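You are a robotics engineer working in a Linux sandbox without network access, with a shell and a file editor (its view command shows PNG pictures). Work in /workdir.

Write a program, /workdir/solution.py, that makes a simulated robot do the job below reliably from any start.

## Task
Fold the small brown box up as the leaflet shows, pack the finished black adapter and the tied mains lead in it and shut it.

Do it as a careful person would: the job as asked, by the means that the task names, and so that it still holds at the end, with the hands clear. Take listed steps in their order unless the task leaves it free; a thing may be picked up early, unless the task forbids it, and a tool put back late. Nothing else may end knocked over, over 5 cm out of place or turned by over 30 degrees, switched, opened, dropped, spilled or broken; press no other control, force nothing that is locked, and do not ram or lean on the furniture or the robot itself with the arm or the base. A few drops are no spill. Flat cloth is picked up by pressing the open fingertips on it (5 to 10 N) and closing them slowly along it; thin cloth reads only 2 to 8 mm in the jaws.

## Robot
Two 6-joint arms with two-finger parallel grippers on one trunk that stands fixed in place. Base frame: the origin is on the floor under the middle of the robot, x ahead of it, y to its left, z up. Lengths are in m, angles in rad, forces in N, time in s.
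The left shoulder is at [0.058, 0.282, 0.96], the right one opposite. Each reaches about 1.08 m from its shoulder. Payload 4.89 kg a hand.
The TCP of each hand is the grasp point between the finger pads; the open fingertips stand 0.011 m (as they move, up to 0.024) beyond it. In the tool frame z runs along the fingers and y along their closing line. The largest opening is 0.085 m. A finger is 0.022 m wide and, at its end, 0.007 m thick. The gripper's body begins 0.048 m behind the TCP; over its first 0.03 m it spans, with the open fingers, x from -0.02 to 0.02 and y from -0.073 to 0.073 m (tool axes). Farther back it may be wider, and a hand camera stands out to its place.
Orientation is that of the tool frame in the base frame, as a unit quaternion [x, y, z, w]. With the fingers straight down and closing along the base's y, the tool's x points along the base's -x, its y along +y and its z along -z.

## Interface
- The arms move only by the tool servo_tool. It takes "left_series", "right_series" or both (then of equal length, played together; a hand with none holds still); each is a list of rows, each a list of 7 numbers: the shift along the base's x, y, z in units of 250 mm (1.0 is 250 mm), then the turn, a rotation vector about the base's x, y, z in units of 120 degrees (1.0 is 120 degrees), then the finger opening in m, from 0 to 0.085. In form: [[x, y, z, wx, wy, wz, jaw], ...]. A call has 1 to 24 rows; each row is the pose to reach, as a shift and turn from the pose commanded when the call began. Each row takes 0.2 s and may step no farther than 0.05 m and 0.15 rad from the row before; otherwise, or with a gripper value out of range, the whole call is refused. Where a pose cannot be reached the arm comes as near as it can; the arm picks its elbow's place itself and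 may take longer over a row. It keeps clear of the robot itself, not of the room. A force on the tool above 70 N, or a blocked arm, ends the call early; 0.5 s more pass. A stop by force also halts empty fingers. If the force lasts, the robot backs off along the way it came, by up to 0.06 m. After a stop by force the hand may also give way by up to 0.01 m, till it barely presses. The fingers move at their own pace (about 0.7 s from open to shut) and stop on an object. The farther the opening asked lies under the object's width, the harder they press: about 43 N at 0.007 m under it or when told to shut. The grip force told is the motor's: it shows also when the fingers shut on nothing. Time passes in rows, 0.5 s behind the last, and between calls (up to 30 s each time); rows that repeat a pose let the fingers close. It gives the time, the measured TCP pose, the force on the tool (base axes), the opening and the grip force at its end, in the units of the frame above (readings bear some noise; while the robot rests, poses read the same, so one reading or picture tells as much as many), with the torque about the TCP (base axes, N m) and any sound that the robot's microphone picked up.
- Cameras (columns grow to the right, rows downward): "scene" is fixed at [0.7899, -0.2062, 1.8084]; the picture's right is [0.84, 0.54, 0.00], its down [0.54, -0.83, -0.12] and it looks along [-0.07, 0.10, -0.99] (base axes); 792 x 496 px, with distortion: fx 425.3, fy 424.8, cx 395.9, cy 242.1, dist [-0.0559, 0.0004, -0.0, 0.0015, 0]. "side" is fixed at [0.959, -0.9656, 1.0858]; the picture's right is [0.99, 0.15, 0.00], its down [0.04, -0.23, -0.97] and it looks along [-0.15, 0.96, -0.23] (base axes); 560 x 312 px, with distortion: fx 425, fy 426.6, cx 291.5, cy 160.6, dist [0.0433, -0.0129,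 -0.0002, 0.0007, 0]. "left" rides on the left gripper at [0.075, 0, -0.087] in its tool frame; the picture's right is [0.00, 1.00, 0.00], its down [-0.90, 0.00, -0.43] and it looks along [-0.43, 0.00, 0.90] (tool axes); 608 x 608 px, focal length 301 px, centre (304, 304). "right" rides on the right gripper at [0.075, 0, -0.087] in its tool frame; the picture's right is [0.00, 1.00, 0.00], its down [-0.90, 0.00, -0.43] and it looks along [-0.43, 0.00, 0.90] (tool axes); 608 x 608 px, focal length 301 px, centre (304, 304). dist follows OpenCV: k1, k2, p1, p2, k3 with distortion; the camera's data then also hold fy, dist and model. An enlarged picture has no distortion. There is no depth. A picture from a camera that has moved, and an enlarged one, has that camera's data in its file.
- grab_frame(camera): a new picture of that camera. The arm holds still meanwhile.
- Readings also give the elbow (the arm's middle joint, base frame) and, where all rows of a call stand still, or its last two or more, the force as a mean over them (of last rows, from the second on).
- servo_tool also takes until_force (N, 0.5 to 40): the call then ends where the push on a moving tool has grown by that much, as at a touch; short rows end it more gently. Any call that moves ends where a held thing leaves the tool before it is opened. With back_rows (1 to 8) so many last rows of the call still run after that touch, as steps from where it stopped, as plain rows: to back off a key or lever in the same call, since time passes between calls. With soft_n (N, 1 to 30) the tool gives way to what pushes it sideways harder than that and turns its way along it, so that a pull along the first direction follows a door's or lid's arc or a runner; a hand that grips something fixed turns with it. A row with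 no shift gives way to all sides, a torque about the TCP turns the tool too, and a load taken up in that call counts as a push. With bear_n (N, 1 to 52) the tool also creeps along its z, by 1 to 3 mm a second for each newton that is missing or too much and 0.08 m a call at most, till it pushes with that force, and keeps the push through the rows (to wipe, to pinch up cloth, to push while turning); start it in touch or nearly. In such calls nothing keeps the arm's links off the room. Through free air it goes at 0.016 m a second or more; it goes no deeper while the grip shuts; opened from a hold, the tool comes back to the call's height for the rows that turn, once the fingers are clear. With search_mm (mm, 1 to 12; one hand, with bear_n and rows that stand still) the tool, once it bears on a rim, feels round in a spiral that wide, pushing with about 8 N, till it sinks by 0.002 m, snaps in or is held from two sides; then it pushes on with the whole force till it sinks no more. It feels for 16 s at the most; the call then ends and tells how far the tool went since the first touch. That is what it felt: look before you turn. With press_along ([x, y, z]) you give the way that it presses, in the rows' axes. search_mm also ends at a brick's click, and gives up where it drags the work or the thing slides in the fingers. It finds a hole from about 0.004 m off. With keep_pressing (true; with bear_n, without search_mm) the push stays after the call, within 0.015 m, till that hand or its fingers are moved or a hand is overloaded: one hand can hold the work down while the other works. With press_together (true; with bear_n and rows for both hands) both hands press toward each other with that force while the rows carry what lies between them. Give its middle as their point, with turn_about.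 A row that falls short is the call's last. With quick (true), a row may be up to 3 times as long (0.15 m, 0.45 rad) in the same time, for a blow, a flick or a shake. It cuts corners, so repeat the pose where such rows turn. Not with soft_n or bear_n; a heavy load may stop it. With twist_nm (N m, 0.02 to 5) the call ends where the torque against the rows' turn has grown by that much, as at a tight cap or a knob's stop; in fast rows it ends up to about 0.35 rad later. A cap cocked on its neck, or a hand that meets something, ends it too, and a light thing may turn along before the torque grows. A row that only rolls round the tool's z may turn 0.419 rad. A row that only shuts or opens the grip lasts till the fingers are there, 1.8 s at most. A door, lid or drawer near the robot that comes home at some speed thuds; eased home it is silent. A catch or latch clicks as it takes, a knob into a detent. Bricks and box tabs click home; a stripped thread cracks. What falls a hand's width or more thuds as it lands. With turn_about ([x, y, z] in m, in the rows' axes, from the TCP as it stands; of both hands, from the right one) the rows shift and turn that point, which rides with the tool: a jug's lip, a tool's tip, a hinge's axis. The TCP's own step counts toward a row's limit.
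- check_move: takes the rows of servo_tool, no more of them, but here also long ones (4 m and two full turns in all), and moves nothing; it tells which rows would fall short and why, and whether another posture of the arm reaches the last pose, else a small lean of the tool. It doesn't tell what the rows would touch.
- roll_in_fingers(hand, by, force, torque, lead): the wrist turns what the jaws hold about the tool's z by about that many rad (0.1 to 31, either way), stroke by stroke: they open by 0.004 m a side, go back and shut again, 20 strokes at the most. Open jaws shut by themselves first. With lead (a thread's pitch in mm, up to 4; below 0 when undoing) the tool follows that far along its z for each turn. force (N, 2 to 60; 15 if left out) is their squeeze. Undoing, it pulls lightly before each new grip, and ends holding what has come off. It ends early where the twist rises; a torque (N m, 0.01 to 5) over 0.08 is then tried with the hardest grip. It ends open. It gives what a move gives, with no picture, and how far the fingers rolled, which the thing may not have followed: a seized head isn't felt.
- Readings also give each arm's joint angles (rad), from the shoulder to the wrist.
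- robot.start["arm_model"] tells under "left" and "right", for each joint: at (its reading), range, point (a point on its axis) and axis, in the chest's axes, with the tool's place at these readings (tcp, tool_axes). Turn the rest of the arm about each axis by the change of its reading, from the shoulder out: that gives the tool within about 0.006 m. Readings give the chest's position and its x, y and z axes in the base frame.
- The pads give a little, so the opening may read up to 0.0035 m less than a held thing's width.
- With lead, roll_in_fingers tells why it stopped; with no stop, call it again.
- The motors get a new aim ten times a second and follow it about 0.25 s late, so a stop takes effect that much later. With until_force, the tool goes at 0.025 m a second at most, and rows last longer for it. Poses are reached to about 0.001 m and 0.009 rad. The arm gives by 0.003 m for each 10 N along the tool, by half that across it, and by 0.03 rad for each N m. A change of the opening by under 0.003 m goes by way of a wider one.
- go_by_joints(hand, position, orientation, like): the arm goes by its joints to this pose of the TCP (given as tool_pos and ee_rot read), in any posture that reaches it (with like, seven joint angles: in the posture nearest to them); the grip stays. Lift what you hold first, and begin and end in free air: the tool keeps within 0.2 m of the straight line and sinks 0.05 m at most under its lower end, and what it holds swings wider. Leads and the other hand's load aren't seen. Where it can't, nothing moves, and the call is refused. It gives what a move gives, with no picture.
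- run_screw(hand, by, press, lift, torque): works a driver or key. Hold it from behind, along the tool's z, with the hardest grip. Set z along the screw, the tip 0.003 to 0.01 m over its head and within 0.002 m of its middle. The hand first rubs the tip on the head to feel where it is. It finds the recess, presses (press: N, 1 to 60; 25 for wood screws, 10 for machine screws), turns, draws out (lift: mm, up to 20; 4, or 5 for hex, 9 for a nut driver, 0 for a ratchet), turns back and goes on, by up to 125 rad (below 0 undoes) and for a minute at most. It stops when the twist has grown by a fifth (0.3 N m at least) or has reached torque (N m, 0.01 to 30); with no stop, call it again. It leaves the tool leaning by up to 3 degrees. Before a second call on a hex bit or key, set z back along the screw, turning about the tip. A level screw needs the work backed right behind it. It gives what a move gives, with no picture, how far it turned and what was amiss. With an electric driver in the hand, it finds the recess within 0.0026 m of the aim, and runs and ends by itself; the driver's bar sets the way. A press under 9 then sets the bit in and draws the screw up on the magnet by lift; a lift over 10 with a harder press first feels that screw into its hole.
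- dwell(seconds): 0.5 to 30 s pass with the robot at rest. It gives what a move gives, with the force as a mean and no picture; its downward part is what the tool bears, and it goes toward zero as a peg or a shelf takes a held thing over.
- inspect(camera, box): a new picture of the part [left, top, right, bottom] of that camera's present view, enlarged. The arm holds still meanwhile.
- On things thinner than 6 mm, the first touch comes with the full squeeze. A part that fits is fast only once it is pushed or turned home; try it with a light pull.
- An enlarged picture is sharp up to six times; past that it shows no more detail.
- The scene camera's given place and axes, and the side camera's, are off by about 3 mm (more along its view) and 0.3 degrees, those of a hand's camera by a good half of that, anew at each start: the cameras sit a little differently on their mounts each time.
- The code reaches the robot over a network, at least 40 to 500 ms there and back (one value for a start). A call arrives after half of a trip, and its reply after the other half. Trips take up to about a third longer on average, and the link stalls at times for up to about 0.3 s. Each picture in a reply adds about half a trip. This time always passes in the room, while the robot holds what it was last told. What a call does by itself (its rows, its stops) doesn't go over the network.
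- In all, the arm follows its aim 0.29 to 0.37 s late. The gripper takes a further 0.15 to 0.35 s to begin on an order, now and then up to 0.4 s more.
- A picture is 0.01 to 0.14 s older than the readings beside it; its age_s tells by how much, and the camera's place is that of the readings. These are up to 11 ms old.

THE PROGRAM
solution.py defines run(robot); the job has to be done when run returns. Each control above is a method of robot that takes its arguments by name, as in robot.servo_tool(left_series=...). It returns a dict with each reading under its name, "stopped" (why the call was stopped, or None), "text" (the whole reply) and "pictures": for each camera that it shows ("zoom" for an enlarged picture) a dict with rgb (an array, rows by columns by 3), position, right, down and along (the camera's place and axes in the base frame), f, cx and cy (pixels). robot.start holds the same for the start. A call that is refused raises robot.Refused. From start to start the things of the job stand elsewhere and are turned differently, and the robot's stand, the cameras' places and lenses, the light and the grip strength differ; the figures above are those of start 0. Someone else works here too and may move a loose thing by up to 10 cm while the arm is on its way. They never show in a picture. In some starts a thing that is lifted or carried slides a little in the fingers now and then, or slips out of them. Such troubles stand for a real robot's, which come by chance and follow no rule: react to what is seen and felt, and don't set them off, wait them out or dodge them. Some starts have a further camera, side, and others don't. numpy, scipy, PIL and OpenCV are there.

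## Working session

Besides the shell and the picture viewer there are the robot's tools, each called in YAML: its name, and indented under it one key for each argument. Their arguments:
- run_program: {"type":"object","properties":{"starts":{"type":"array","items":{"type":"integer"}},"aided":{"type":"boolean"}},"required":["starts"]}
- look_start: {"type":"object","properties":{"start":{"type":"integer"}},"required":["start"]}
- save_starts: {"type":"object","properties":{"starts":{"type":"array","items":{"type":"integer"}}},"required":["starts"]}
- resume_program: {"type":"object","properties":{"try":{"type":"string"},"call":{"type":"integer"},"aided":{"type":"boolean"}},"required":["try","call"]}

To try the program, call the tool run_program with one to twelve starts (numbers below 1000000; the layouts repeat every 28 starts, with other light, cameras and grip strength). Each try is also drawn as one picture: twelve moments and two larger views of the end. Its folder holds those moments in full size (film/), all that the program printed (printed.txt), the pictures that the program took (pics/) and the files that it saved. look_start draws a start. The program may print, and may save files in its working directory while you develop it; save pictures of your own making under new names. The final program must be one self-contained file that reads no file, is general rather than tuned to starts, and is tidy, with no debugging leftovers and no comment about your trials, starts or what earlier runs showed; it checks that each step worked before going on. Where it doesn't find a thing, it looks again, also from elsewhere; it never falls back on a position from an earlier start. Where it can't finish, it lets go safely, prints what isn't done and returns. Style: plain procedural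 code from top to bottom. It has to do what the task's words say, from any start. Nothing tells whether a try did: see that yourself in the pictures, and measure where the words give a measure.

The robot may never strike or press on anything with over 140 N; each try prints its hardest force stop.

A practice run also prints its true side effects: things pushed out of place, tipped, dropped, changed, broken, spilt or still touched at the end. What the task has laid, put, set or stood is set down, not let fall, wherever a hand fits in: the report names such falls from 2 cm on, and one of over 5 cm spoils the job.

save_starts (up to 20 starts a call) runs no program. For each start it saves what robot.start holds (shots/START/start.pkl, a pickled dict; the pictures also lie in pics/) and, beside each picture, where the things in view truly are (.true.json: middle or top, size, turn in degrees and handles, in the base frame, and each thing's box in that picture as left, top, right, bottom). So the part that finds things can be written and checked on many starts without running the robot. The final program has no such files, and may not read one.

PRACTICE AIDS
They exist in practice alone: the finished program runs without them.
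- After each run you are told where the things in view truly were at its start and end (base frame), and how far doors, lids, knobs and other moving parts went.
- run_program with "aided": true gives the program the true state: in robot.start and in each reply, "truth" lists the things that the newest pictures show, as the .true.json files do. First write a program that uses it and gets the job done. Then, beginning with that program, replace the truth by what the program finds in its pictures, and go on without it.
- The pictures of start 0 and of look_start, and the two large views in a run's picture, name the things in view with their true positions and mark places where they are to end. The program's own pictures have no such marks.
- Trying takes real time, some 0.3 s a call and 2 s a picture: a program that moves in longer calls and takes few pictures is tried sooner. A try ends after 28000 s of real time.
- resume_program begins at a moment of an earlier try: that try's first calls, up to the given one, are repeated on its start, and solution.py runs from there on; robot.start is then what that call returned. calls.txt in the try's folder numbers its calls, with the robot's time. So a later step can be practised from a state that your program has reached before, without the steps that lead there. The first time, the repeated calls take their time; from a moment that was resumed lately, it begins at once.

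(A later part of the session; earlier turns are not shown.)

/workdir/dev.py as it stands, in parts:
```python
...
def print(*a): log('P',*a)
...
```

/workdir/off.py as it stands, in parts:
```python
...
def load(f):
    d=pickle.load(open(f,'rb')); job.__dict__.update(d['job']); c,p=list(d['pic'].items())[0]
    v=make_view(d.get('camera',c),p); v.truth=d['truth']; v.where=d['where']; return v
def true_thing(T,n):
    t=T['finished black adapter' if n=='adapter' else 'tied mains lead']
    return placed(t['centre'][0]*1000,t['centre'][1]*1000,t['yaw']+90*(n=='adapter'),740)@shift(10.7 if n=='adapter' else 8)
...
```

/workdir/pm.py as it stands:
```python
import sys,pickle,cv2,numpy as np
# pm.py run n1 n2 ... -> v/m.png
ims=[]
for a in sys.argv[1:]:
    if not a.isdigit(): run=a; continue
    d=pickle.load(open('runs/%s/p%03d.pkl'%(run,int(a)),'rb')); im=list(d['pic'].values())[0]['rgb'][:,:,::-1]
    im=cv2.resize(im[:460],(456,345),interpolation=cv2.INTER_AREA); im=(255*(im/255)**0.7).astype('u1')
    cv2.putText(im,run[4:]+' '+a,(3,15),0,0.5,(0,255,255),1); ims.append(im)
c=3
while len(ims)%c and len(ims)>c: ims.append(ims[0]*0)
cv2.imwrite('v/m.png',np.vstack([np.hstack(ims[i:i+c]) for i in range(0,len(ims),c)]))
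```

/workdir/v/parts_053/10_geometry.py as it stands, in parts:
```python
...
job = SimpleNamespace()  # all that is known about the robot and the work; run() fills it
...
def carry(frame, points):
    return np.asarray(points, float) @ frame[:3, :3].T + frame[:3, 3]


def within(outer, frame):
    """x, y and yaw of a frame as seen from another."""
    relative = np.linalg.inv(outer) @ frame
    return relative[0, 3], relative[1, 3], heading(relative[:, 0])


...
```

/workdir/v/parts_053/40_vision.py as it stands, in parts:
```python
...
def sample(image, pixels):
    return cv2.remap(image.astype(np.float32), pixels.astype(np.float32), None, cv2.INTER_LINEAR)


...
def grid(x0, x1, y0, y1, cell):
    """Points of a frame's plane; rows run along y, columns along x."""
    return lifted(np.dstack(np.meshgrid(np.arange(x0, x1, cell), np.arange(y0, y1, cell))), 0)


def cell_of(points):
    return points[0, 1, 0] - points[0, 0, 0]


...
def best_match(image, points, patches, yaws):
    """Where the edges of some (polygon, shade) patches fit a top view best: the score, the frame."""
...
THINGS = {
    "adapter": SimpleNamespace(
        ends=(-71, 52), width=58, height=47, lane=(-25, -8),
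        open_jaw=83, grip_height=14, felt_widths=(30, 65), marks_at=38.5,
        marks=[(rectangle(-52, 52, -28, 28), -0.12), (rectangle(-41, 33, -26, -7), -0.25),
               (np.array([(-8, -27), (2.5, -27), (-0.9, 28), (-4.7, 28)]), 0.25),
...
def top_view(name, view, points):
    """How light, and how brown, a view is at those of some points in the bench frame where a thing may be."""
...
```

```bash
cd /workdir && cat parts/60_folding.py parts/70_carrying.py
```

```text
# ---------------------------------------------------------------- folding
# A "way" to do a step names the working hand, the poses that need room (the first is where it
# begins), and the pose in which the other hand holds the box down. Creases spring back to about
# six tenths of the angle at which they were held, so each is folded well beyond its place.

FRONT, BACK = -1, 1
SETTING_TIME = 10


def way_to(end, poses, hold, **details):
    """A way in which the hand at that end of the box works."""
    return SimpleNamespace(hand=job.hand_at[end], poses=poses, hold=hold, **details)


def hold_pose(box, end, y, lean=40, camera=None):
    """Closed fingertips on the box's middle line, the wrist leaning to the hand's own end."""
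    return hand_pose(box, (0, y, CARD + 4), job.near if camera is None else camera, lean, 90 * end)


def hold_in_tray(box):
    """Closed fingertips on the box's floor, or on the adapter once that lies there."""
    if "adapter" in job.packed:
        return raised(hold_pose(box, FRONT, -16, 20, camera=-90), THINGS["adapter"].height - 5)
    return hold_pose(box, FRONT, 0, 20, camera=-90)


def take_places(way):
    """Bring the working hand over its start, and hold the box down with the other."""
    holder = OTHER[way.hand]
    travel({way.hand: way.poses[0], holder: way.hold})
    slack = 10 if job.packed else 4  # the adapter's cord makes its top uneven
    if abs(lower_until_touch(holder, way.hold, 5, slack + 4)) > slack:
        raise Setback("the holding hand did not come down where it should")
    move(holder, raised(job.aim[holder], -7), step=4)


def edge_pose(hinge, camera, angle, radius, lean=0.0, rise=0.0, overhang=0.0):
    """Closed fingers whose inner side is on an arc about a hinge, at their tips or so far short of them.

    The camera is at 0 (outward) or 180."""
    out, high = polar(radius, angle)
    frame, jaw = hand_pose(hinge, (out, 0, high + rise), camera, lean, corner=polar(-HALF_FINGER, camera))
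    return frame @ shift(z=overhang), jaw


def reach_of(panel):
    _, hinge, outline = PANELS[panel]
    return carry(np.linalg.inv(hinge), lifted(outline, 0))[:, 0].max()


def scoop_poses(hinge, camera, reach, lean):
    return [edge_pose(hinge, camera, 0, reach + 8), edge_pose(hinge, camera, 0, reach + 8, rise=90),
            edge_pose(hinge, camera, 28, reach, lean)]


def scoop(hand, hinge, camera, reach, first_lift, lean):
    """Get the fingertips under a flat panel: lift it by its edge, let it settle ajar, and slip in below.

    Where the fingers lean far, the panels that it hangs on ride up with it."""
    arc = partial(edge_pose, hinge, camera)
    move(hand, *[arc(0, reach + 8, -2, height) for height in (12, 6, 3)], rest=2)
    take_aim(hand)
    radius = reach - 2
    move(hand, *[arc(0, reach + 6, -2, -0.3)] * 2, arc(0, radius, -2, -0.6), step=3)
    for _ in range(4):
        outward, _, upward = force_on(hand) @ hinge[:3, :3]
        push = outward - 0.7 * max(upward, 0)
        if push > 4:
            break
        radius -= min(2, (6 - push) / 2.5)
        move(hand, arc(0, radius, -2, -0.6))
    move(hand, *[arc(angle, radius, max(angle - 36, -2), -0.8)
                 for angle in (2, 6, *range(12, first_lift, 8), first_lift)])
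    move(hand, arc(0, reach + 2, 0, 26), arc(0, reach + 4, 0, 12), *[arc(0, reach + 3, 0, z) for z in (6, 3, 1.5)])
    low = np.degrees(7.3 / radius)
    move(hand, *[arc(angle, radius + 1.5, lean * share, overhang=6.5)
                 for angle, share in ((low, 0), (low, 0), (low + 1, 0), (13, 0.2), (18, 0.5), (25, 0.8), (32, 1), (40, 1))],
         arc(46, reach - 10, lean), arc(55, reach - 14, lean))


def ways_to_fold(panel, box):
    if panel.endswith("side"):
        stances = [(end, end * along, -45 * end, 40) for along in (10, 40) for end in (FRONT, BACK)]
    elif panel.endswith("wing"):
        stances = [(BACK, 0, 150, 30), (FRONT, 0, 226, 35)]
    else:
        stances = [(BACK, 0, 150, 30)]
    for (end, along, held_at, lean), camera in product(stances, (180, 0)):
        hinge = box @ shift(y=along) @ PANELS[panel][1]
        poses = scoop_poses(hinge, camera, reach_of(panel), 10) + [edge_pose(hinge, camera, 160, 40)]
        yield way_to(end, poses, hold_pose(box, -end, held_at, lean), hinge=hinge, camera=camera)


def fold_up(panel, farthest, way):
    """Raise a flat panel, and keep it bent over till its crease has set."""
    arc, radius = partial(edge_pose, way.hinge, way.camera), reach_of(panel) - 14
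    take_places(way)
    scoop(way.hand, way.hinge, way.camera, reach_of(panel), first_lift=34, lean=10)
    move(way.hand, arc(65, radius, 8), arc(75, radius, 5), arc(85, radius, 2),
         *[arc(angle, radius, 0, 1.2) for angle in (*range(100, farthest, 12), farthest)])
    wait(SETTING_TIME)
    move(way.hand, *[arc(angle, radius) for angle in range(farthest - 15, 55, -18)], arc(55, radius, 0, 55))


def fork_pose(box, side, end, camera, angle, jaw=2.5, lean=3.0, outward=0.0):
    """The fingers astride an ear that is turned in by an angle; side and end are +1 or -1."""
    ear = box @ shift(side * (86 + outward), end * 60, CARD / 2) @ turn("y", side * lean) @ turn("z", side * end * angle)
    return hand_pose(ear, (0, end * 38, 30), camera, jaw=jaw)


def ways_to_turn_ear(side, end, box):
    for (worker, held_at), camera in product(((end, -45 * end), (-end, 165 * end)), (90, 270)):
        fork = partial(fork_pose, box, side, end, camera)
        poses = [fork(0, 60, outward=12), raised(fork(0, 60, outward=12), 60), *map(fork, range(15, 151, 15))]
        yield way_to(worker, poses, hold_pose(box, -worker, held_at), fork=fork)


def turn_ear(way):
    """Take an ear loosely between the fingers, and keep it bent inward till its crease has set."""
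    hand, fork = way.hand, way.fork
    take_places(way)
    if lower_until_touch(hand, way.poses[0], 6, 0) > 5:
        raise Setback("a finger came down on the ear")
    move(hand, fork(0, 40, outward=8), fork(0, 20, outward=4), fork(0), rest=1)
    move(hand, *[fork(angle) for angle in np.linspace(0, 150, 22)[1:]])
    wait(SETTING_TIME)
    move(hand, *[fork(angle) for angle in np.linspace(150, 96, 10)[1:]], fork(96, lean=-2), rest=1)
    move(hand, fork(96, 24, lean=-2), rest=2)
    move(hand, raised(job.aim[hand], 60))


def front_pose(box, angle, radius):
    """Closed fingers behind the front wall, on an arc about its foot."""
    return edge_pose(box @ PANELS["front wall"][1] @ shift(0.8), 0, angle, radius, 40)


def ways_to_raise_front_wall(box):
    poses = scoop_poses(box @ PANELS["inner wall"][1], 0, reach_of("inner wall"), 32)
    yield way_to(FRONT, poses + [front_pose(box, 94, 80), front_pose(box, 20, 130)], hold_pose(box, BACK, 45))


def raise_front_wall(way):
    arc = partial(front_pose, job.box)
    take_places(way)
    scoop(way.hand, job.box @ PANELS["inner wall"][1], 0, reach_of("inner wall"), first_lift=46, lean=32)
    move(way.hand, *[arc(angle, 96) for angle in range(30, 65, 8)], arc(70, 88), arc(78, 82), arc(86, 80), arc(94, 80))
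    wait(5)
    move(way.hand, arc(70, 80), arc(45, 84), arc(20, 130))


def roll_pose(box, camera, y, z, lean, jaw):
    """Open fingers that lean to the front, with the lower pad's tip at y and z."""
    return hand_pose(box, (0, y, z), camera, lean, -90, jaw, corner=(0, polar(jaw / 2, camera)[0]))


def clamp_pose(box, camera, z, lean, jaw=4.5):
    """The fingers astride the doubled front wall; as they lean along it, the palm comes down on its top."""
    return hand_pose(box, (*np.add(polar(lean / 2, camera), (0, -60.2)), z), camera, lean, camera + 180, jaw)


def ways_to_roll_front_wall(box):
    for camera in (job.near + 180, job.near):
        roll, clamp = partial(roll_pose, box, camera), partial(clamp_pose, box, camera)
        poses = [roll(-180, 36, 60, 30), roll(-120, 36, 60, 30), roll(-63, 48, 60, 30), roll(-63, 45, 30, 30),
                 roll(-63, 9, 0, 27), clamp(12, 22), clamp(14, 45), clamp(80, 45)]
        yield way_to(FRONT, poses, hold_pose(box, BACK, 45), roll=roll, clamp=clamp)


def roll_front_wall(way):
    """Roll the front wall's inner half over the ears, and press its tabs into the floor."""
    hand, roll, clamp = way.hand, way.roll, way.clamp
    job.clicked = False
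    take_places(way)
    move(hand, way.poses[0])
    move(hand, roll(-120, 36, 60, 30), roll(-85, 44, 60, 30), roll(-63, 48, 60, 30), step=15)
    move(hand, *[roll(-63, z, lean, jaw) for z, lean, jaw in
                 ((47, 40, 30), (44, 25, 34), (38, 12, 38), (28, 0, 38), (22, 0, 34), (15, 0, 30), (9, 0, 26))],
         step=4, rest=1)
    move(hand, *[roll(-63 + (spread - jaw) / 2, 9.5, 0, jaw) for jaw, spread
                 in ((18, 22), (12, 19), (6, 15), (0, 11), (0, 7), (0, 6))], rest=3)
    move(hand, *[clamp(10, 0)] * 3, clamp(11, 15), clamp(13, 30), clamp(17, 45), rest=2)
    move(hand, clamp(4, 45), step=2, rest=3)
    move(hand, *[clamp(17, 45)] * 2, *[clamp(17, 45, 22)] * 3, clamp(80, 45, 22))
    if not job.clicked:
        raise Setback("the tabs did not click into the floor")


def lid_pose(box, angle, radius, lean=40.0):
    """Closed fingers behind the back wall and the lid, on an arc about the back wall's foot."""
    return edge_pose(box @ PANELS["back wall"][1] @ shift(0.8), 0, angle, radius, lean)


def ways_to_raise_back_wall(box):
    poses = scoop_poses(box @ PANELS["flap"][1], 0, reach_of("flap"), 32)
    poses += [lid_pose(box, 12, 195, 35), lid_pose(box, 100, 197, 30), lid_pose(box, 28, 240)]
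    yield way_to(BACK, poses, hold_in_tray(box))


def raise_back_wall(way):
    """Lift the lid's far end on a circle, so that the back wall comes up against the ears."""
    arc = partial(lid_pose, job.box)
    take_places(way)
    scoop(way.hand, job.box @ PANELS["flap"][1], 0, reach_of("flap"), first_lift=46, lean=32)
    move(way.hand, arc(12, 194, 35), arc(20, 195), arc(28, 196), arc(36, 197), arc(45, 197),
         *[arc(angle, 197, 30) for angle in (55, 65, 75, 85, 92, 98, 104)])
    move(way.hand, *[arc(angle, 197) for angle in (90, 75, 60, 45, 35, 28)], arc(28, 240))


def ways_to_lay_lid_back(box):
    for camera in (job.near, job.near + 180):
        poses = [hand_pose(box @ shift(y=62.2) @ turn("x", angle) @ shift(y=90) @ turn("x", -angle),
                           (0, 0, 1), camera, 10, 90) for angle in (60, 45, 30, 20, 10, 5, 0)]
        yield way_to(BACK, poses, hold_in_tray(box))


def lay_lid_back(way):
    """Lay the lid on the bench again, where its wings and its flap can be creased."""
    take_places(way)
    move(way.hand, *way.poses, step=12)
    wait(SETTING_TIME)
    move(way.hand, *way.poses[::-2])


def flap_pose(box, camera, angle, jaw, up_the_flap=25):
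    """The fingers astride the raised flap, with the back wall and the lid lifted by an angle."""
    out, high = polar(up_the_flap, 73)
    return hand_pose(box @ shift(0, 62.2, CARD / 2) @ turn("x", angle), (0, 173.2 + out, high), camera, 17, 90, jaw)


def closing_pose(box, angle, up_the_lid=76):
    """Closed fingers on the outside of the lid, which is bent over the upright back wall by an angle."""
    return hand_pose(box, carry(shift(0, 62.2, 56.75) @ turn("x", angle), (0, 0.75, up_the_lid)), 90, 35, 90,
                     corner=(-HALF_FINGER, 0))


def lifting_poses(box):
    """From behind the half-raised lid to under it, and on till the back wall stands upright."""
    under = [(10, 220, 20), (3.5, 190, 26), (4, 165, 26)]
    upward = [(angle, 156) for angle in (8, 15, 25, 35, 45, 55)] + [(65, 150), (75, 142), (83, 136)]
    return [lid_pose(box, *place) for place in under + upward] + [closing_pose(box, 0)]


def ways_to_stand_lid_up(box):
    for camera in (job.near, job.near + 180):
        flap = partial(flap_pose, box, camera)
        poses = [flap(3, 40, 70), flap(3, 40), flap(50, 25), lid_pose(box, 33, 272, 20), *lifting_poses(box)[::3]]
        yield way_to(BACK, poses, hold_in_tray(box), flap=flap)


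def stand_lid_up(way):
    """Lift the lid by its flap till the fingers fit under it, and then push it upright."""
    hand, flap = way.hand, way.flap
    take_places(way)
    move(hand, flap(3, 40, 70), flap(3, 40), step=20)
    move(hand, flap(3, 2.5), rest=3)
    move(hand, *[flap(angle, 2.5) for angle in range(8, 51, 7)], rest=8)
    move(hand, flap(50, 25), rest=4)
    move(hand, lid_pose(job.box, 33, 272, 20), *lifting_poses(job.box))
    move(hand, *lifting_poses(job.box)[::-1])


def guide_pose(box, y, z):
    """Closed fingers ahead of the front wall, with their upper tip edge at y and z."""
    return hand_pose(box, (0, y, z), -90, 35, -90, corner=(-HALF_FINGER, 0))


def ways_to_shut(box):
    yield way_to(BACK, [*lifting_poses(box)[::3], closing_pose(box, 70)], guide_pose(box, -52, 75))


def tuck_flap_in(closer, guider, deeper):
    """Hold the lid ajar, push its flap back over the front wall, and lower it; tells whether it went in."""
    lid, guide = partial(closing_pose, job.box), partial(guide_pose, job.box @ shift(y=deeper))
    move(closer, lid(57))
    move(guider, guide(-90, 58), guide(-95, 85), guide(-84, 104), guide(-68, 98), guide(-57, 88), guide(-47, 81))
    follow({closer: [lid(angle) for angle in range(60, 71, 2)],
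            guider: [guide(-46.5, 80), guide(-46.5, 78), guide(-47, 76.5), guide(-49, 75), guide(-52, 74),
                     guide(-56, 74), guide(-70, 74), guide(-110, 90)]})
    return force_on(closer)[2] < 7


def shut_lid(way):
    """Bend the lid over, the other hand keeping the box from sliding and then steering the flap.

    A lid that is bent already is first pushed near its hinge, so that its wings clear the ears."""
    closer, guider = way.hand, OTHER[way.hand]
    lid, guide = partial(closing_pose, job.box), partial(guide_pose, job.box)
    travel({closer: way.poses[0], guider: guide(-80, 45)})
    follow({closer: way.poses[:1], guider: [guide(-80, 45), guide(-64, 45)]}, step=25)
    if job.angles["lid"] < 25:
        move(closer, *lifting_poses(job.box), *[lid(angle) for angle in range(6, 47, 8)])
    else:
        move(closer, *[lid_pose(job.box, angle, 75) for angle in range(18, 91, 12)], lid(40, 25), lid(46), step=12)
    if not any(tuck_flap_in(closer, guider, deeper) for deeper in (0, 4, -3, 7)):
        raise Setback("the flap did not go in behind the front wall")
    move(closer, lid(76), lid(83), step=4)
    wait(3)
    move(closer, raised(lid(83), 12), raised(lid(83), 50))
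    wait(SETTING_TIME)


# ---------------------------------------------------------------- carrying the adapter and the lead

def ways_to_carry(name, places):
    """The ways to take a thing from where it lies to one of some places."""
    if name not in job.things:
        return
    for place, hand, camera in product(places, hands_by_nearness(job.things[name]), (0, 180)):
        grip, put = grip_pose(name, job.things[name], camera), grip_pose(name, place, camera)
        poses = [hover_pose(grip), with_jaw(grip, THINGS[name].open_jaw), put, hover_pose(put)]
        yield SimpleNamespace(hand=hand, poses=poses, hold=None, grip=grip, put=put)


def rake_nearer(name, distance):
    """Reach over a thing with leaning fingers, and draw it toward the shoulder."""
    frame = job.things[name]
    hand = hands_by_nearness(frame)[0]
    line = shift(*frame[:3, 3]) @ turn("z", heading(job.shoulder[hand] - frame[:3, 3]))
    along, across = np.abs(polar(1, within(line, frame)[2]))
    behind = -1 / max(along / THINGS[name].ends[1], 2 * across / THINGS[name].width)
    rakes = ([hand_pose(line, (x, 0, 17), camera, lean, jaw=25) for x in (behind - gap, behind + distance)]
             for gap in (50, 35, 20) for lean in (25, 35, 45, 55) for camera in (165, 195))
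    start, end = choose(SimpleNamespace(hand=hand, poses=poses, hold=None) for poses in rakes).poses
    travel({hand: start, OTHER[hand]: resting_pose(OTHER[hand], [start, end])})
    move(hand, raised(end, lower_until_touch(hand, start, 4, 0) + 1), step=12)
    move(hand, (shift(*-20 * line[:3, 0]) @ job.aim[hand][0], 25))


def draw_within_reach(name):
    """See to it that an upright hand can reach a thing."""
    for _ in range(3):
        if name not in job.things:
            raise Setback(f"the {name} was not found")
        room = max(map(room_of, ways_to_carry(name, [job.things[name]])))
        if room > 5 or is_on_box(job.things[name]):
            return
        rake_nearer(name, 10 - room)
        survey()
    raise Setback(f"the {name} could not be drawn within reach")


def pick_up(name, places):
    """Grip a thing so that it can be put at one of some places; gives the way chosen."""
    for _ in range(4):
        way = choose(ways_to_carry(name, places))
        hand, hover = way.hand, way.poses[0]
        travel({hand: hover, OTHER[hand]: resting_pose(OTHER[hand], way.poses)})
        if not look_closely(name, hand, job.things.pop(name)):
            raise Setback(f"the {name} is no longer where it was")
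        way = choose(ways_to_carry(name, places))
        if (way.hand == hand and np.linalg.norm((way.grip[0] - hover[0])[:2, 3]) < 20
                and np.linalg.norm(turn_between(way.grip[0], hover[0])) < 20):
            break
    else:
        raise Setback(f"the {name} keeps changing its place")
    grip = way.poses[1]
    on_box = is_on_box(job.things[name])
    move(hand, with_jaw(hover_pose(grip), grip[1]), raised(grip, 85 if on_box else 60))
    height = lower_until_touch(hand, grip, 6, 0)
    if height > 6 and not on_box:
        raise Setback(f"the fingers met something on their way down to the {name}")
    move(hand, with_jaw(raised(grip, height + 4 if height > 6 else 0), 0), rest=4)
    least, most = THINGS[name].felt_widths
    if not least < measured_pose(hand)[1] < most:
        raise Setback(f"the fingers did not close on the {name}")
    job.load = name
    return way


def set_down(hand, put):
    """Carry the load over a pose, lower it till it stands, and open; tells whether it got down there.

    It may have slid down in the fingers, and then stands that much sooner."""
    travel({hand: with_jaw(put, 0)})
    thing = THINGS[job.load]
    if lower_until_touch(hand, with_jaw(put, 0), 4, 4) > thing.height - thing.grip_height:
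        return False
    job.load = None
    set_jaw(hand, measured_pose(hand)[1] + 5)
    move(hand, (job.aim[hand][0] @ shift(z=-75), job.aim[hand][1]), step=20)
    return True


def lay_flat(name, hand):
    """Take a thing that is held on its side to a free place, and tilt it there till it tips over."""
    around = box_shape(job.box) + (0, 0, 0, 70)
    puts = (grip_pose(name, place @ shift(z=20) @ turn("x", 55), camera)
            for place in parking_places(name, around, around) for camera in (0, 180))
    set_down(hand, choose(SimpleNamespace(hand=hand, poses=[put, raised(put, 90)], hold=None) for put in puts).poses[0])


def take_to(name, places):
    """Move a thing to one of some places; if it meets something there, put it back."""
    way = pick_up(name, places)
    if measured_pose(way.hand)[1] < THINGS[name].width - 9:
        lay_flat(name, way.hand)
        raise Setback(f"the {name} lay on its side")
    if not set_down(way.hand, way.put):
        set_down(way.hand, way.grip)
        raise Setback(f"the {name} met something on its way down")
    job.things[name] = way.put[0] @ np.linalg.inv(way.grip[0]) @ job.things[name]


def places_in_box(name, box):
    """The adapter goes in the middle and is then slid forward; the lead is leant in behind it."""
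    lane = shift(0, 4, CARD) if name == "adapter" else shift(0, 37, CARD + 2) @ turn("x", -14)
    return [box @ lane @ turn("z", yaw) @ shift(-sum(THINGS[name].ends) / 2) for yaw in (0, 180)]


def ways_to_pack(name, box):
    """The nearer hand needs room only at the box, since it can draw the thing within its reach."""
    for way in ways_to_carry(name, places_in_box(name, box)):
        if way.hand == hands_by_nearness(job.things[name])[0]:
            del way.poses[:2]
        yield way


def middle_in_box(name):
    """Where a thing's middle is in the box frame, and how far it is turned from lengthwise."""
    x, y, yaw = within(job.box, job.things[name] @ shift(sum(THINGS[name].ends) / 2))
    return x, y, wrap(yaw, 180)


def lies_in_lane(name):
    """Whether a thing's middle is in its lane, with its ends clear of where the wings come down."""
    (x, y, _), (foremost, hindmost) = middle_in_box(name), THINGS[name].lane
    return abs(x) < 14 and foremost < y < hindmost


def slide_adapter():
    """Put two fingertips on the adapter, and tell whether it lies flat.

    If so, slide it into its lane; if not, to the box's middle, where the fingers fit round it."""
    x, y, _ = middle_in_box("adapter")
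    start = placed(*within(job.box, job.things["adapter"]))

    def press(camera, depth=None, z=25):
        offset = shift() if depth is None else shift(-x, depth - y)
        return hand_pose(job.box @ offset @ start, (0, 0, z), camera, jaw=40)

    way = choose(SimpleNamespace(hand=hand, poses=[press(camera), press(camera, 0, 110)], hold=None, camera=camera)
                 for hand, camera in product((job.hand_at[FRONT], job.hand_at[BACK]), (90, 270)))
    travel({way.hand: way.poses[0], OTHER[way.hand]: resting_pose(OTHER[way.hand], way.poses)})
    top = 25 + lower_until_touch(way.hand, way.poses[0], 4, 0)
    if top < 29:
        raise Setback("the fingers did not come down on the adapter")
    flat = top < THINGS["adapter"].height + 7
    depth = np.mean(THINGS["adapter"].lane) if flat else 0
    move(way.hand, press(way.camera, z=top - 3), press(way.camera, depth, top - 3), step=3, rest=1)
    move(way.hand, press(way.camera, depth, 110))
    return flat


def put_in_box(name):
    take_to(name, places_in_box(name, job.box))
    survey(["back wall"], things=())


def is_seen_in_box(name):
    """Whether a close look shows a thing lying lengthwise in the box."""
    frame = job.things[name]
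    return (is_over_floor(frame) and hover_and_look(name, frame)
            and is_over_floor(job.things[name]) and abs(middle_in_box(name)[2]) < 14)


def pack_adapter(_way):
    if not (is_seen_in_box("adapter") and slide_adapter()):
        put_in_box("adapter")
        if not (is_seen_in_box("adapter") and slide_adapter()):
            raise Setback("the adapter does not lie flat in the box")
    if is_seen_in_box("adapter") and lies_in_lane("adapter"):
        job.packed.add("adapter")


def pack_lead(_way):
    if not (is_seen_in_box("lead") and lies_in_lane("lead")):
        put_in_box("lead")
    if is_seen_in_box("lead") and lies_in_lane("lead"):
        job.packed.add("lead")
```

```bash
cd /workdir && cat parts/80_planning.py parts/90_run.py; cat b.sh; cat dev.py
```

```text
# ---------------------------------------------------------------- making room for a step

ENOUGH_ROOM, AMPLE_ROOM = 3.0, 25.0


def room_of(way):
    """The least room that both arms have in a way; fingers that work on the bench must be over it."""
    rooms = [room_for(way.hand, way.poses, way.hold)]
    if way.hold:
        rooms.append(room_for(OTHER[way.hand], [way.hold, raised(way.hold, 85)]))
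        (start, _, _), (held, _, _) = carry(np.linalg.inv(job.bench), [tip_of(way.poses[0]), tip_of(way.hold)])
        rooms += [start + 8, held - 40]
    return min(rooms)


def choose(ways, wanted=0.0):
    way, room = first_with_room(ways, room_of, max(wanted, AMPLE_ROOM))
    if room < -5:
        raise Setback("the arms have no room for it")
    return way


def has_room(step, box, spare=0.0):
    return any(room_of(way) >= step.room + spare for way in step.ways(box))


def pinch_pose(box, side, camera, jaw):
    """The fingers astride the middle of a raised side wall."""
    wall = box @ PANELS[side][1] @ turn("y", 90 - job.angles[side])
    return hand_pose(wall, (0, 0, 32), camera, jaw=jaw)


def slide_path(goal):
    """The box's frames on its way to a goal, drawn back from the leaflet where it would swing too near."""
    middle = shift(y=BLANK_MIDDLE)
    wanted = min(room_at_back(box_shape(job.box)), 10)
    path = []
    for share in np.linspace(0, 1, 9):
        box = between(job.box @ middle, goal @ middle, share) @ np.linalg.inv(middle)
        path.append(shift(*job.leaflet[:3, 0] * min(room_at_back(box_shape(box)) - wanted, 0)) @ box)
    return path


def ways_to_slide(path):
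    sides = [side for side in ("left side", "right side") if job.angles.get(side, 0) > 70]
    for side, hand, camera in product(sides, HANDS, (90, 270)):
        yield SimpleNamespace(hand=hand, poses=[pinch_pose(box, side, camera, 0) for box in path], hold=None)


def can_slide(path):
    return any(room_of(way) > ENOUGH_ROOM for way in ways_to_slide(path[::4]))


def swept_by(path):
    return np.vstack([box_shape(box) for box in path])


def best_place(steps):
    """The place on the bench at which the most of the coming steps can be done, or None."""
    spots = sorted(product((160, 170, 185, 200, 220), range(-150, 181, 30), range(-36, 37, 12)),
                   key=lambda spot: np.linalg.norm(np.subtract(spot, (170, 0, 0)) * (2, 1, 4)))
    best, most = None, 0
    for spare, (x, y, yaw) in product((9, 3), spots):
        if most == len(steps) or (best is not None and spare < 9):
            break
        box = job.bench @ placed(x, y, yaw + job.near + 180) @ shift(y=-BLANK_MIDDLE)
        if room_at_back(box_shape(box)) < 15 or not has_room(steps[most], box, spare):
            continue
        count = next((number for number, step in enumerate(steps) if not has_room(step, box, spare)), len(steps))
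        if count > most and can_slide(slide_path(box)):
            best, most = box, count
    return best


def slide_box(path):
    """Pinch a side wall and slide the box along a path."""
    way = choose(ways_to_slide(path))
    hand, start = way.hand, with_jaw(way.poses[0], 26)
    travel({hand: start, OTHER[hand]: resting_pose(OTHER[hand], way.poses)})
    if lower_until_touch(hand, start, 5, 0) > 5:
        raise Setback("a finger came down on the side wall")
    set_jaw(hand, 0)
    move(hand, *way.poses, step=15)
    set_jaw(hand, 26)
    move(hand, raised(job.aim[hand], 60))
    note_box_at(path[-1])


def space_for(steps, box):
    """What the box and the hands take up near the bench during some steps, as spheres."""
    spheres = [box_shape(box), lifted(carry(box, [(0, 0, 0), (0, 177, 0)]), 40)]
    for step in steps:
        way = first_with_room(step.ways(box), room_of, AMPLE_ROOM)[0]
        if way and way.hold:
            spheres += [arm_shape(way.hand, pose)[0] for pose in way.poses] + [arm_shape(OTHER[way.hand], way.hold)[0]]
    spheres = np.vstack(spheres)
    return spheres[spheres[:, 2] - spheres[:, 3] < job.bench[2, 3] + 80]


def parking_places(name, needed, needed_later):
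    """Free places for a thing on the bench: those that stay free first, and then the nearest."""
    others = [thing_shape(other, frame) for other, frame in job.things.items() if other != name]
    taken, places = np.vstack([needed, *others]), []
    for x, y, yaw in product(range(60, 361, 25), range(-400, 401, 25), range(0, 360, 45)):
        place = job.bench @ placed(x, y, yaw)
        shape = thing_shape(name, place)
        depths, asides, _ = carry(np.linalg.inv(job.bench), shape[:, :3]).T
        if min(gap_between(shape, taken), room_at_back(shape) - 10, depths.min() - 15,
               BENCH_LENGTH / 2 - 10 - abs(asides).max()) > 25:
            *offset, twist = within(job.things[name], place)
            cramped = max(25 - gap_between(shape, needed_later), 0)
            places.append((30 * cramped + np.hypot(*offset) + abs(twist), place))
    return [place for _, place in sorted(places, key=lambda pair: pair[0])]


def clear_space(needed, needed_later):
    """Put the loose things aside that lie in a space; tells whether any did."""
    in_the_way = [name for name, frame in job.things.items()
                  if name not in job.packed and gap_between(thing_shape(name, frame), needed) < 10]
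    for name in in_the_way:
        draw_within_reach(name)
        take_to(name, parking_places(name, needed, needed_later))
    return bool(in_the_way)


def is_hemmed_in(name, box):
    """Whether a hand would meet the box on its way down to a thing."""
    spheres = [arm_shape(way.hand, raised(way.poses[1], height))[0]
               for way in ways_to_carry(name, [box]) for height in (0, 30, 60)]
    return gap_between(np.vstack(spheres), box_shape(box)) < -5


def part_from_box(step):
    """Slide the box away from the thing that a step packs; if that doesn't part them, put the thing aside."""
    name = step.packs
    outside = np.vstack([thing_shape(other, frame) for other, frame in job.things.items() if not is_on_box(frame)])
    least_gap = min(gap_between(box_shape(job.box), outside) - 3, 10)
    for x, y in sorted(product((0, -30, 30), range(-150, 151, 30)), key=np.linalg.norm):
        path = slide_path(job.box @ shift(x, y))
        if (not is_hemmed_in(name, path[-2]) and gap_between(swept_by(path), outside) > least_gap
                and has_room(step, path[-1]) and can_slide(path)):
            slide_box(path)
            survey(["back wall"])
            break
    if name in job.things and is_hemmed_in(name, job.box):
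        around = box_shape(job.box) + (0, 0, 0, 50)
        take_to(name, parking_places(name, around, around))
        survey(["back wall"])


def make_room(steps):
    """Move the box if the arms can't do the next step where it is, and clear the space for that step."""
    name = steps[0].packs
    if (name or steps[0].action is shut_lid) and not lid_is_raised():
        carry_out([standing_step(), *steps])
    if name and name not in job.things:
        job.things[name] = job.box @ shift(y=190)  # the one place that no camera sees is under the lid
        part_from_box(steps[0])
    if name:
        draw_within_reach(name)
        if not is_on_box(job.things[name]) and is_hemmed_in(name, job.box):
            part_from_box(steps[0])
    if not has_room(steps[0], job.box) and any(ways_to_slide([job.box])):
        goal = best_place(steps)
        if goal is not None:
            if clear_space(swept_by(slide_path(goal)), space_for(steps, goal)):
                survey()
            slide_box(slide_path(goal))
            survey()
    if steps[0].folds and clear_space(space_for(steps[:1], job.box), space_for(steps, job.box)):
        survey()


# ---------------------------------------------------------------- the job

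TRIES = 5


def new_step(title, ways, action, folds=None, packs=None):
    """A step; folds gives for some panels the angle expected afterward, and the least and most allowed."""
    return SimpleNamespace(title=title, ways=ways, action=action, folds=folds or {}, packs=packs, room=ENOUGH_ROOM)


def standing_step():
    return new_step("stand the lid up", ways_to_stand_lid_up, stand_lid_up, {"back wall": (35, 18, 70)})


def list_steps():
    steps = [new_step(f"fold up the {side} side", partial(ways_to_fold, f"{side} side"),
                      partial(fold_up, f"{side} side", 163),
                      {f"{side} side": (96, 84, 115), f"{side} front ear": (-30, -70, 30),
                       f"{side} back ear": (-30, -70, 30)}) for side in HANDS]
    steps += [new_step(f"turn in the {side} {name} ear", partial(ways_to_turn_ear, -LEFTWARD[side], end), turn_ear,
                       {f"{side} side": (92, 80, 115), f"{side} {name} ear": (90, 70, 120)})
              for name, end in (("front", FRONT), ("back", BACK)) for side in HANDS]
    steps += [new_step("raise the front wall", ways_to_raise_front_wall, raise_front_wall,
                       {"front wall": (49, 35, 75), "inner wall": (5, -20, 50)}),
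              new_step("roll the front wall over the ears", ways_to_roll_front_wall, roll_front_wall,
                       {"front wall": (90, 80, 100), "wall top": (90, 0, 180), "inner wall": (90, 0, 180)}),
              new_step("raise the back wall", ways_to_raise_back_wall, raise_back_wall,
                       {"back wall": (33, 15, 70), "lid": (5, -20, 40), "flap": (15, -20, 70)}),
              new_step("lay the lid back", ways_to_lay_lid_back, lay_lid_back,
                       {"back wall": (3, -10, 12), "lid": (2, -15, 20)})]
    steps += [new_step(f"fold up the {panel}", partial(ways_to_fold, panel), partial(fold_up, panel, farthest),
                       {panel: (rest, rest - 10, rest + 20)})
              for panel, farthest, rest in (("left wing", 155, 93), ("right wing", 155, 93), ("flap", 125, 73))]
    steps += [standing_step()]
    steps += [new_step(f"pack the {name}", partial(ways_to_pack, name), pack, packs=name)
              for name, pack in (("adapter", pack_adapter), ("lead", pack_lead))]
    steps += [new_step("shut the lid", ways_to_shut, shut_lid,
                       {"lid": (92, 82, 105), "back wall": (90, 80, 100), "flap": (95, 0, 180)})]
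    return steps


def carry_out(steps):
    """Do the first of the steps that are left, look whether it worked, and try again if it didn't."""
    step = steps[0]
    for _ in range(TRIES):
        way = None
        try:
            make_room(steps)
            way = choose(step.ways(job.box), step.room)
            step.action(way)
        except Setback as trouble:
            print(f"Trouble as I tried to {step.title}: {trouble}")
            if way and isinstance(trouble, ShortOfAim):
                step.room = max(step.room, room_of(way) + 5)
            let_go()
            if step.packs:
                with suppress(Setback):  # a thing that lies on the lid can tip the box out of its known shape
                    survey(["back wall"])
            else:
                survey(step.folds)
            continue
        job.angles.update({panel: expected for panel, (expected, _, _) in step.folds.items()})
        survey(step.folds)
        folds_hold = all(least <= job.angles[panel] <= most for panel, (_, least, most) in step.folds.items())
        if folds_hold and (step.packs is None or step.packs in job.packed):
            return
    raise Setback(f"could not {step.title}")


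def begin(robot):
    """Learn where the robot, the bench and the work are."""
    start = robot.start
    job.robot, job.reading, job.clicked, job.load = robot, start, False, None
    job.angles, job.things, job.packed, job.bench = {}, {}, set(), shift(z=USUAL_BENCH_HEIGHT)
    job.mount_error = {camera: np.eye(4) for camera in ("scene", *HANDS)}
    job.shoulder = {hand: np.add(start["arm_model"][hand]["point"][0], start["chest position"]) * 1000
                    for hand in HANDS}
    job.aim = {hand: measured_pose(hand) for hand in HANDS}
    find_workplace()
    lid_at_left = abs(within(job.bench, job.box)[2]) < 90
    job.hand_at = dict(zip((BACK, FRONT), HANDS if lid_at_left else HANDS[::-1]))
    job.near = 180 if lid_at_left else 0  # the heading toward the robot in the box frame
    feel_bench_height()
    calibrate_hand_cameras()
    survey()


def run(robot):
    steps = list_steps()
    try:
        begin(robot)
        steps[:2] = sorted(steps[:2], key=lambda step: -max(map(room_of, step.ways(job.box))))
        while steps:
            carry_out(steps)
            steps.pop(0)
        print("The box is folded, packed and shut.")
    except (Setback, robot.Refused) as trouble:
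        print(f"Stopped: {trouble}. Not done: {', '.join(step.title for step in steps)}.")
        with suppress(Setback, robot.Refused):
            let_go()
#!/bin/bash
# dev build: parts 1-8 + given run + spy
cat parts/[1-8]*.py ${1:--} dev.py > solution.py; python3 -m py_compile solution.py

import pickle,traceback,builtins,time
np.set_printoptions(precision=1,suppress=True,linewidth=200)
def log(*a):
    with open('log.txt','a') as f: f.write(' '.join(('%.2f'%x if isinstance(x,float) else str(x)) for x in a)+'\n')
def print(*a): log('P',*a)
AB={'left side':'LS','right side':'RS','left front ear':'LF','right front ear':'RF','left back ear':'LB','right back ear':'RB','front wall':'FW','wall top':'WT','inner wall':'IW','back wall':'BW','lid':'LID','left lid wing':'LW','right lid wing':'RW','lid flap':'FL'}
TR={}; OA={}
def upd(r):
    for t in r.get('truth',[]): TR[t['name'].replace('small brown box ','')]=t
def dangs():
    o=[]
    for n,a in AB.items():
        if n in TR and abs(TR[n]['now']-OA.get(a,0))>=1: OA[a]=TR[n]['now']; o.append('%s=%.0f'%(a,OA[a]))
    return ' '.join(o)
class Spy:
    def __init__(s,r): s.r=r; s.start=r.start; s.Refused=r.Refused; s.n=0; upd(r.start)
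    def __getattr__(s,k):
        def f(**kw):
            r=getattr(s.r,k)(**kw); s.n+=1; upd(r)
            st=[x for x in traceback.extract_stack()[:-1] if x.name not in('follow','move','<lambda>','look','wait','<listcomp>','carry_out','run')][-2:]
            where='>'.join(x.name for x in st)
            if k in('grab_frame','inspect'):
                pickle.dump(dict(pic={c:{a:b for a,b in p.items()} for c,p in r['pictures'].items()},job={a:b for a,b in job.__dict__.items() if a!='robot'},truth=dict(TR),where=where),open('p%03d.pkl'%s.n,'wb'))
                log('   .',s.n,where,'pic',kw['camera'],dangs())
            elif k!='check_move':
                ex=' | '.join(l for l in r['text'].split('\n') if not l.startswith(('t:','left_','right_','chest','left joints','right joints','stops so')))[:170]
                o=''
                if 'as much as was asked' in ex and 'heard' not in r['text'] and 'leant' not in r['text']: ex=''; o='TOUCH'
                for h in HANDS:
                    if h+'_series' in kw and hasattr(job,'box'):
                        old=job.reading; job.reading=r; I=np.linalg.inv(job.box)
                        o+=' %s %s F%s j%.1f'%(h[0],carry(I,tip_of(measured_pose(h))),I[:3,:3]@force_on(h),measured_pose(h)[1]); job.reading=old
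                log('   !' if ex else '   .',s.n,'%.0f'%r['t'],where,re.sub(r' +',' ',o),dangs(),ex)
            return r
        return f
def true_thing(T,n):
    t=T['finished black adapter' if n=='adapter' else 'tied mains lead']
    return placed(t['centre'][0]*1000,t['centre'][1]*1000,t['yaw']+90*(n=='adapter'),740)@shift(10.7 if n=='adapter' else 8)
def true_box(T):
    M={'lid':(0,176.7),'lid flap':(0,259.2),'inner wall':(0,-150.2),'front wall':(0,-90),'back wall':(0,90.3)}
    A=[(0,0)];B=[T['small brown box']['centre'][:2]]
    for n,p in {'left side':(-86,0),'right side':(86,0),'back wall':(0,62.2),'front wall':(0,-62.2)}.items():
        if n in T: A.append(p);B.append(T[n]['pivot'][:2])
    for n,p in M.items():
        if n in T and T[n]['centre'][2]<0.743 and abs(T[n]['now'])<2: A.append(p);B.append(T[n]['centre'][:2])
    za=np.array(A)@[1,1j];zb=np.array(B)@[1000,1000j]
    a=np.angle(((zb-zb.mean())*np.conj(za-za.mean())).sum()); o=zb.mean()-za.mean()*np.exp(1j*a)
    return placed(o.real,o.imag,np.degrees(a),740)

def short(p): return AB.get(p.replace('wing','lid wing').replace('flap','lid flap'),p)
_lb=locate_box
def locate_box(views,panels=()):
    ok=_lb(views,panels)
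    if 'small brown box' in TR:
        e=np.array(within(true_box(TR),job.box)); true={a:TR[n]['now'] for n,a in AB.items() if n in TR}
        log('S','' if ok else 'NOTSEEN','%.2f'%fit_box(views,job.box,job.angles)[0],re.sub(' +',' ',str(e)),*['%s=%.0f(%.0f)'%(short(p),true.get(short(p),-999),job.angles.get(p,0)) for p in list(PANELS)[1:] if p in panels or abs(true.get(short(p),0)-job.angles.get(p,0))>9])
    else: log('S','' if ok else 'NOTSEEN',*['%s(%.0f)'%(short(p),job.angles.get(p,0)) for p in panels])
    return ok
def wrapped(n,tag):
    g=globals()[n]
    def f(*a):
        r=g(*a)
        try: log(*tag(r,*a))
        except Exception as e: log('logerr',e)
        return r
    globals()[n]=f
def terr(n): return np.array(within(true_thing(TR,n),job.things[n])).round() if TR and n in job.things else ''
wrapped('look_closely',lambda r,n,*a:('C',n,r,terr(n)))
wrapped('slide_box',lambda r,p:('B slid to',np.array(within(job.bench,job.box@shift(y=52))).round()))
wrapped('take_to',lambda r,n,p:('T',n,np.array(within(job.box,job.things[n])).round()))
wrapped('carry_out',lambda r,s:('D %.0f'%job.reading['t'],s[0].title))
_run=run
def run(robot):
    try: _run(Spy(robot))
    except Exception: log('TB',' | '.join(l.strip() for l in traceback.format_exc().split('\n')[-9:] if not l.strip().startswith(('~','^')))[::-1][:600][::-1])
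RESUME=None
def resume(blob,k):
    import base64
    global begin,list_steps
    _ls=list_steps
    def begin(robot):
        job.__dict__.update(pickle.loads(base64.b64decode(blob))); job.robot=robot; job.reading={**job.reading,**{a:b for a,b in robot.start.items() if a.startswith(('left_','right_'))}}
        log('RESUMED',[np.round(miss_of(h),1) for h in HANDS],dangs())
        with suppress(Setback): survey(['lid','back wall','flap'] if k=='shut the lid' else ['back wall'])
    def list_steps():
        s=_ls(); i=[x.title for x in s].index(k); nop=lambda:SimpleNamespace(title='nop',ways=s[0].ways)
        return [nop(),nop()]+s[i:] if i>=2 else s
    _co=globals()['carry_out']
    globals()['carry_out']=lambda s: None if s[0].title=='nop' else _co(s)
wrapped('lies_in_lane',lambda r,n:('B lane',r,np.array(middle_in_box(n)).round()))
```

```bash
cd /workdir && cat off.py ed.py tr.sh sm.sh; ls runs | tail -8; grep -n "pic\|^[A-Z]" runs/054*/log.txt | tail -50
```

```text
import glob,time,sys,pickle
from lay import truth,start
exec(compile(''.join(open(f).read() for f in sorted(glob.glob(__import__('os').environ.get('PARTS','parts')+'/[1-8]*.py'))),'sol','exec'))
np.set_printoptions(precision=1,suppress=True,linewidth=200)
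def setup(i):
    s=start(i); job.reading=s; job.mount_error={c:np.eye(4) for c in('left','right','scene')}
    job.shoulder={h:(np.array(s['arm_model'][h]['point'][0])+s['chest position'])*1000 for h in HANDS}
    return s
def load(f):
    d=pickle.load(open(f,'rb')); job.__dict__.update(d['job']); c,p=list(d['pic'].items())[0]
    v=make_view(d.get('camera',c),p); v.truth=d['truth']; v.where=d['where']; return v
def true_thing(T,n):
    t=T['finished black adapter' if n=='adapter' else 'tied mains lead']
    return placed(t['centre'][0]*1000,t['centre'][1]*1000,t['yaw']+90*(n=='adapter'),740)@shift(10.7 if n=='adapter' else 8)
def true_box(T):
    M={'lid':(0,176.7),'lid flap':(0,259.2),'inner wall':(0,-150.2),'front wall':(0,-90),'back wall':(0,90.3)}
    A=[(0,0)];B=[T['small brown box']['centre'][:2]]
    for n,p in {'left side':(-86,0),'right side':(86,0),'back wall':(0,62.2),'front wall':(0,-62.2)}.items():
        if n in T: A.append(p);B.append(T[n]['pivot'][:2])
    for n,p in M.items():
        if n in T and T[n]['centre'][2]<0.743 and abs(T[n]['now'])<2: A.append(p);B.append(T[n]['centre'][:2])
    za=np.array(A)@[1,1j];zb=np.array(B)@[1000,1000j]
    a=np.angle(((zb-zb.mean())*np.conj(za-za.mean())).sum()); o=zb.mean()-za.mean()*np.exp(1j*a)
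    return placed(o.real,o.imag,np.degrees(a),740)
def sub(f,*pairs):
    import glob
    f=glob.glob('parts/'+f+'*')[0]; s=open(f).read()
    for a,b in pairs:
        if isinstance(a,tuple):
            i=s.index(a[0]); j=s.index(a[1],i+1) if a[1] else len(s); s=s[:i]+b+s[j:]
        else:
            assert a in s,a
            s=s.replace(a,b)
    open(f,'w').write(s)
#!/bin/bash
# only the troubles of runs NNN
date +%T
for d in /workdir/runs/$1*; do echo "== $(basename $d) $(grep -c '^B slid' $d/log.txt) slides"; grep -E "^(P |TB|   !|B lane False|C .* False|S NOTSEEN)" $d/log.txt | grep -v "heard: a click\|heard: .*click\|folded, packed" | grep -vE "(turn_ear|roll_front|stand_lid).*left the tool" | cut -c1-${2:-210}; done
#!/bin/bash
# summary of runs NNN
date +%T
for d in /workdir/runs/$1*; do echo "== $(basename $d)"; python3 - $d/log.txt ${2:-170} <<'P'
import sys,re
W=int(sys.argv[2]); o=''
for l in open(sys.argv[1]).read().split('\n'):
    if l.startswith('   .') or not l or ('left the tool' in l and re.search('turn_ear|roll_front|stand_lid',l)): continue
    if l.startswith('S'):
        m=re.match(r'S (NOTSEEN)? ([\d.]+) \[(.*?)\](.*)',l)
        if m:
            e=max(abs(float(x)) for x in m[3].split()); fs=re.findall(r'(\w+)=(-?\d+)\((-?\d+)\)',m[4])
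            t=(' NOTSEEN' if m[1] else '')+(' a%s'%m[2] if float(m[2])<0.85 else '')+(' e%.1f'%e if e>1.2 and o else '')
            t+=''.join(' %s=%s(%s)'%f if abs(int(f[1])-int(f[2]))>7 and f[0] not in("WT","IW") else ' %s%s'%f[:2] if k==0 and f[0] not in("WT","IW") else '' for k,f in enumerate(fs)); o+=t or '.'
        else: o+=' '+' '.join(l.split()[1:2])
    elif l.startswith('D '): o+=';'
    elif l.startswith('   !') and 'click' in l: o+=' <%s>'%l.split('heard: ')[1]
    elif l.startswith('C'): o+=' C'+l[2]+('-' if 'False' in l else '+')+re.sub(r'\.| (?= )|(?<=\[) +','',l[l.find('['):] if '[' in l else '')
    elif l[0] in 'TB' and l[1]==' ': o+=' '+re.sub(r'\.| (?= )|(?<=\[) +','',l)
    elif l.startswith(('  File','    ','Traceback')): pass
    else: o+='\n'+(l if l.startswith('TB') else l[:W])+'\n'
print(o.replace('\n\n','\n').rstrip())
P
done
053_start132
053_start133
053_start134
053_start135
054_start14
055_start27
056_start22
057_start9
85:C lead True [1. 5. 5.]
86:P Trouble as I tried to pack the lead: the lead keeps changing its place
90:   . 71 survey>look_from pic left 
91:   . 72 survey>look_from pic right 
92:S  0.91 [ 0. 0.7 -0.1] BW=28(29)
93:   . 73 933 pick_up>travel  l [199.3 327. 119.1] F[ 0.3 -0.6 0.1] j85.0 r [ 74.4 -166.6 330.3] F[ 0.4 0.5 -0.3] j85.0  
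94:   . 74 f>look_closely pic left 
95:C lead True [-1.  5. -4.]
96:   . 75 936 take_to>pick_up  l [199.8 328.5 69.6] F[-0.4 -0. -0.9] j47.2  
97:   . 76 940 pick_up>lower_until_touch  l [201.4 328.8 8.7] F[-0.9 -0.2 0.5] j47.2  
98:   . 77 942 take_to>pick_up  l [201.1 328.9 7. ] F[ 0.5 -0.4 0.4] j27.8  
104:T lead [ 7. 37. -0.]
107:   . 85 survey>look_from pic left 
108:   . 86 survey>look_from pic right 
109:S  0.93 [ 0.3 0.8 -0.2] BW=28(29)
112:   . 89 f>look_closely pic right 
113:C lead False [-3. -2.  1.]
116:   . 92 survey>look_from pic left 
117:   . 93 survey>look_from pic right 
118:S  0.91 [ 0.1 0.1 -0.1]
121:   . 96 f>look_closely pic right 
122:C lead False [-3. -2.  1.]
123:   . 97 992 pick_up>travel  l [ 50.4 274. 329.5] F[-0.3 -0.4 0.4] j85.0 r [ 7.7 42.1 121.9] F[ 0.2 0.5 -0.6] j85.0  
124:   . 98 f>look_closely pic right 
125:C lead False 
126:P Trouble as I tried to pack the lead: the lead is no longer where it was
131:   . 104 survey>look_from pic left 
132:   . 105 survey>look_from pic right 
133:S  0.91 [-0.6 0.6 -0.2] BW=28(28)
135:   . 107 f>look_closely pic right 
136:C lead False 
138:   . 109 survey>look_from pic left 
139:   . 110 survey>look_from pic right 
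140:   . 111 f>survey pic scene 
143:   . 114 f>look_closely pic right 
144:C lead False 
147:   . 117 survey>look_from pic left 
148:   . 118 survey>look_from pic right 
149:   . 119 f>survey pic scene 
152:   . 122 f>look_closely pic right 
153:C lead False 
156:   . 125 survey>look_from pic left 
157:   . 126 survey>look_from pic right 
158:   . 127 f>survey pic scene 
160:   . 129 survey>look_from pic left 
161:   . 130 survey>look_from pic right 
162:   . 131 f>survey pic scene 
165:   . 134 f>look_closely pic right 
166:C lead False 
167:P Stopped: could not pack the lead. Not done: pack the lead, shut the lid.
```

```bash
cd /workdir && cat > t30.py <<'E'
from off import *
for n in (89,96,98,107,114):
    v=load('runs/054_start14/p%03d.pkl'%n); T=true_thing(v.truth,'lead')
    x,y,yaw=within(job.bench,T)
    pts=grid(x-160,x+160,y-160,y+160,1.5)
    shade,_=top_view('lead',v,pts+(0,0,20))
    for yy in (yaw,yaw+180):
        s,f=best_match(shade,pts,THINGS['lead'].marks,yy+np.arange(-60,60,3))
        def patch(*b): return sample(shade, (carry(f, grid(*b, 1)) - pts[0, 0])[..., :2] / cell_of(pts))
        print(n,round(float(s),3),np.array(within(T,job.bench@f)),np.median(patch(-45, 45, 19, 27)), np.median(patch(-45, 45, -26, -18)),np.median(patch(-48, 42, -9, 10)),patch(-6, 15, -10, 11).max())
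E
python3 t30.py; python3 pm.py 054_start14 89 74
```

```text
89 0.312 [-2.5  0.3 -0. ] 0.2 0.0 -0.18469712 0.8678499
89 0.279 [ 44.5  -5.6 168. ] 0.0 0.2 -0.0783073 0.20000006
96 0.317 [-2.5  0.3 -0. ] 0.2 0.0 -0.17721689 0.8412392
96 0.272 [ 44.5  -5.6 171. ] 0.0 0.2 -0.049565937 0.20000006
98 0.318 [-2.4 -1.2 -0. ] 0.2 0.0 -0.18087924 0.932659
98 0.27 [ 45.8  -2.5 180. ] 0.0 0.2 -0.15241492 0.20000006
107 0.358 [-2.4 -1.2 -0. ] 0.2 0.0 -0.19566858 0.8776667
107 0.279 [ 44.3  -2.6 174. ] 0.0 0.2 -0.12281926 0.20000006
114 0.346 [-2.4 -1.2 -0. ] 0.2 0.0 -0.189345 0.85364443
114 0.284 [ 45.8  -2.5 177. ] 0.0 0.2 -0.17557827 0.20000006
```

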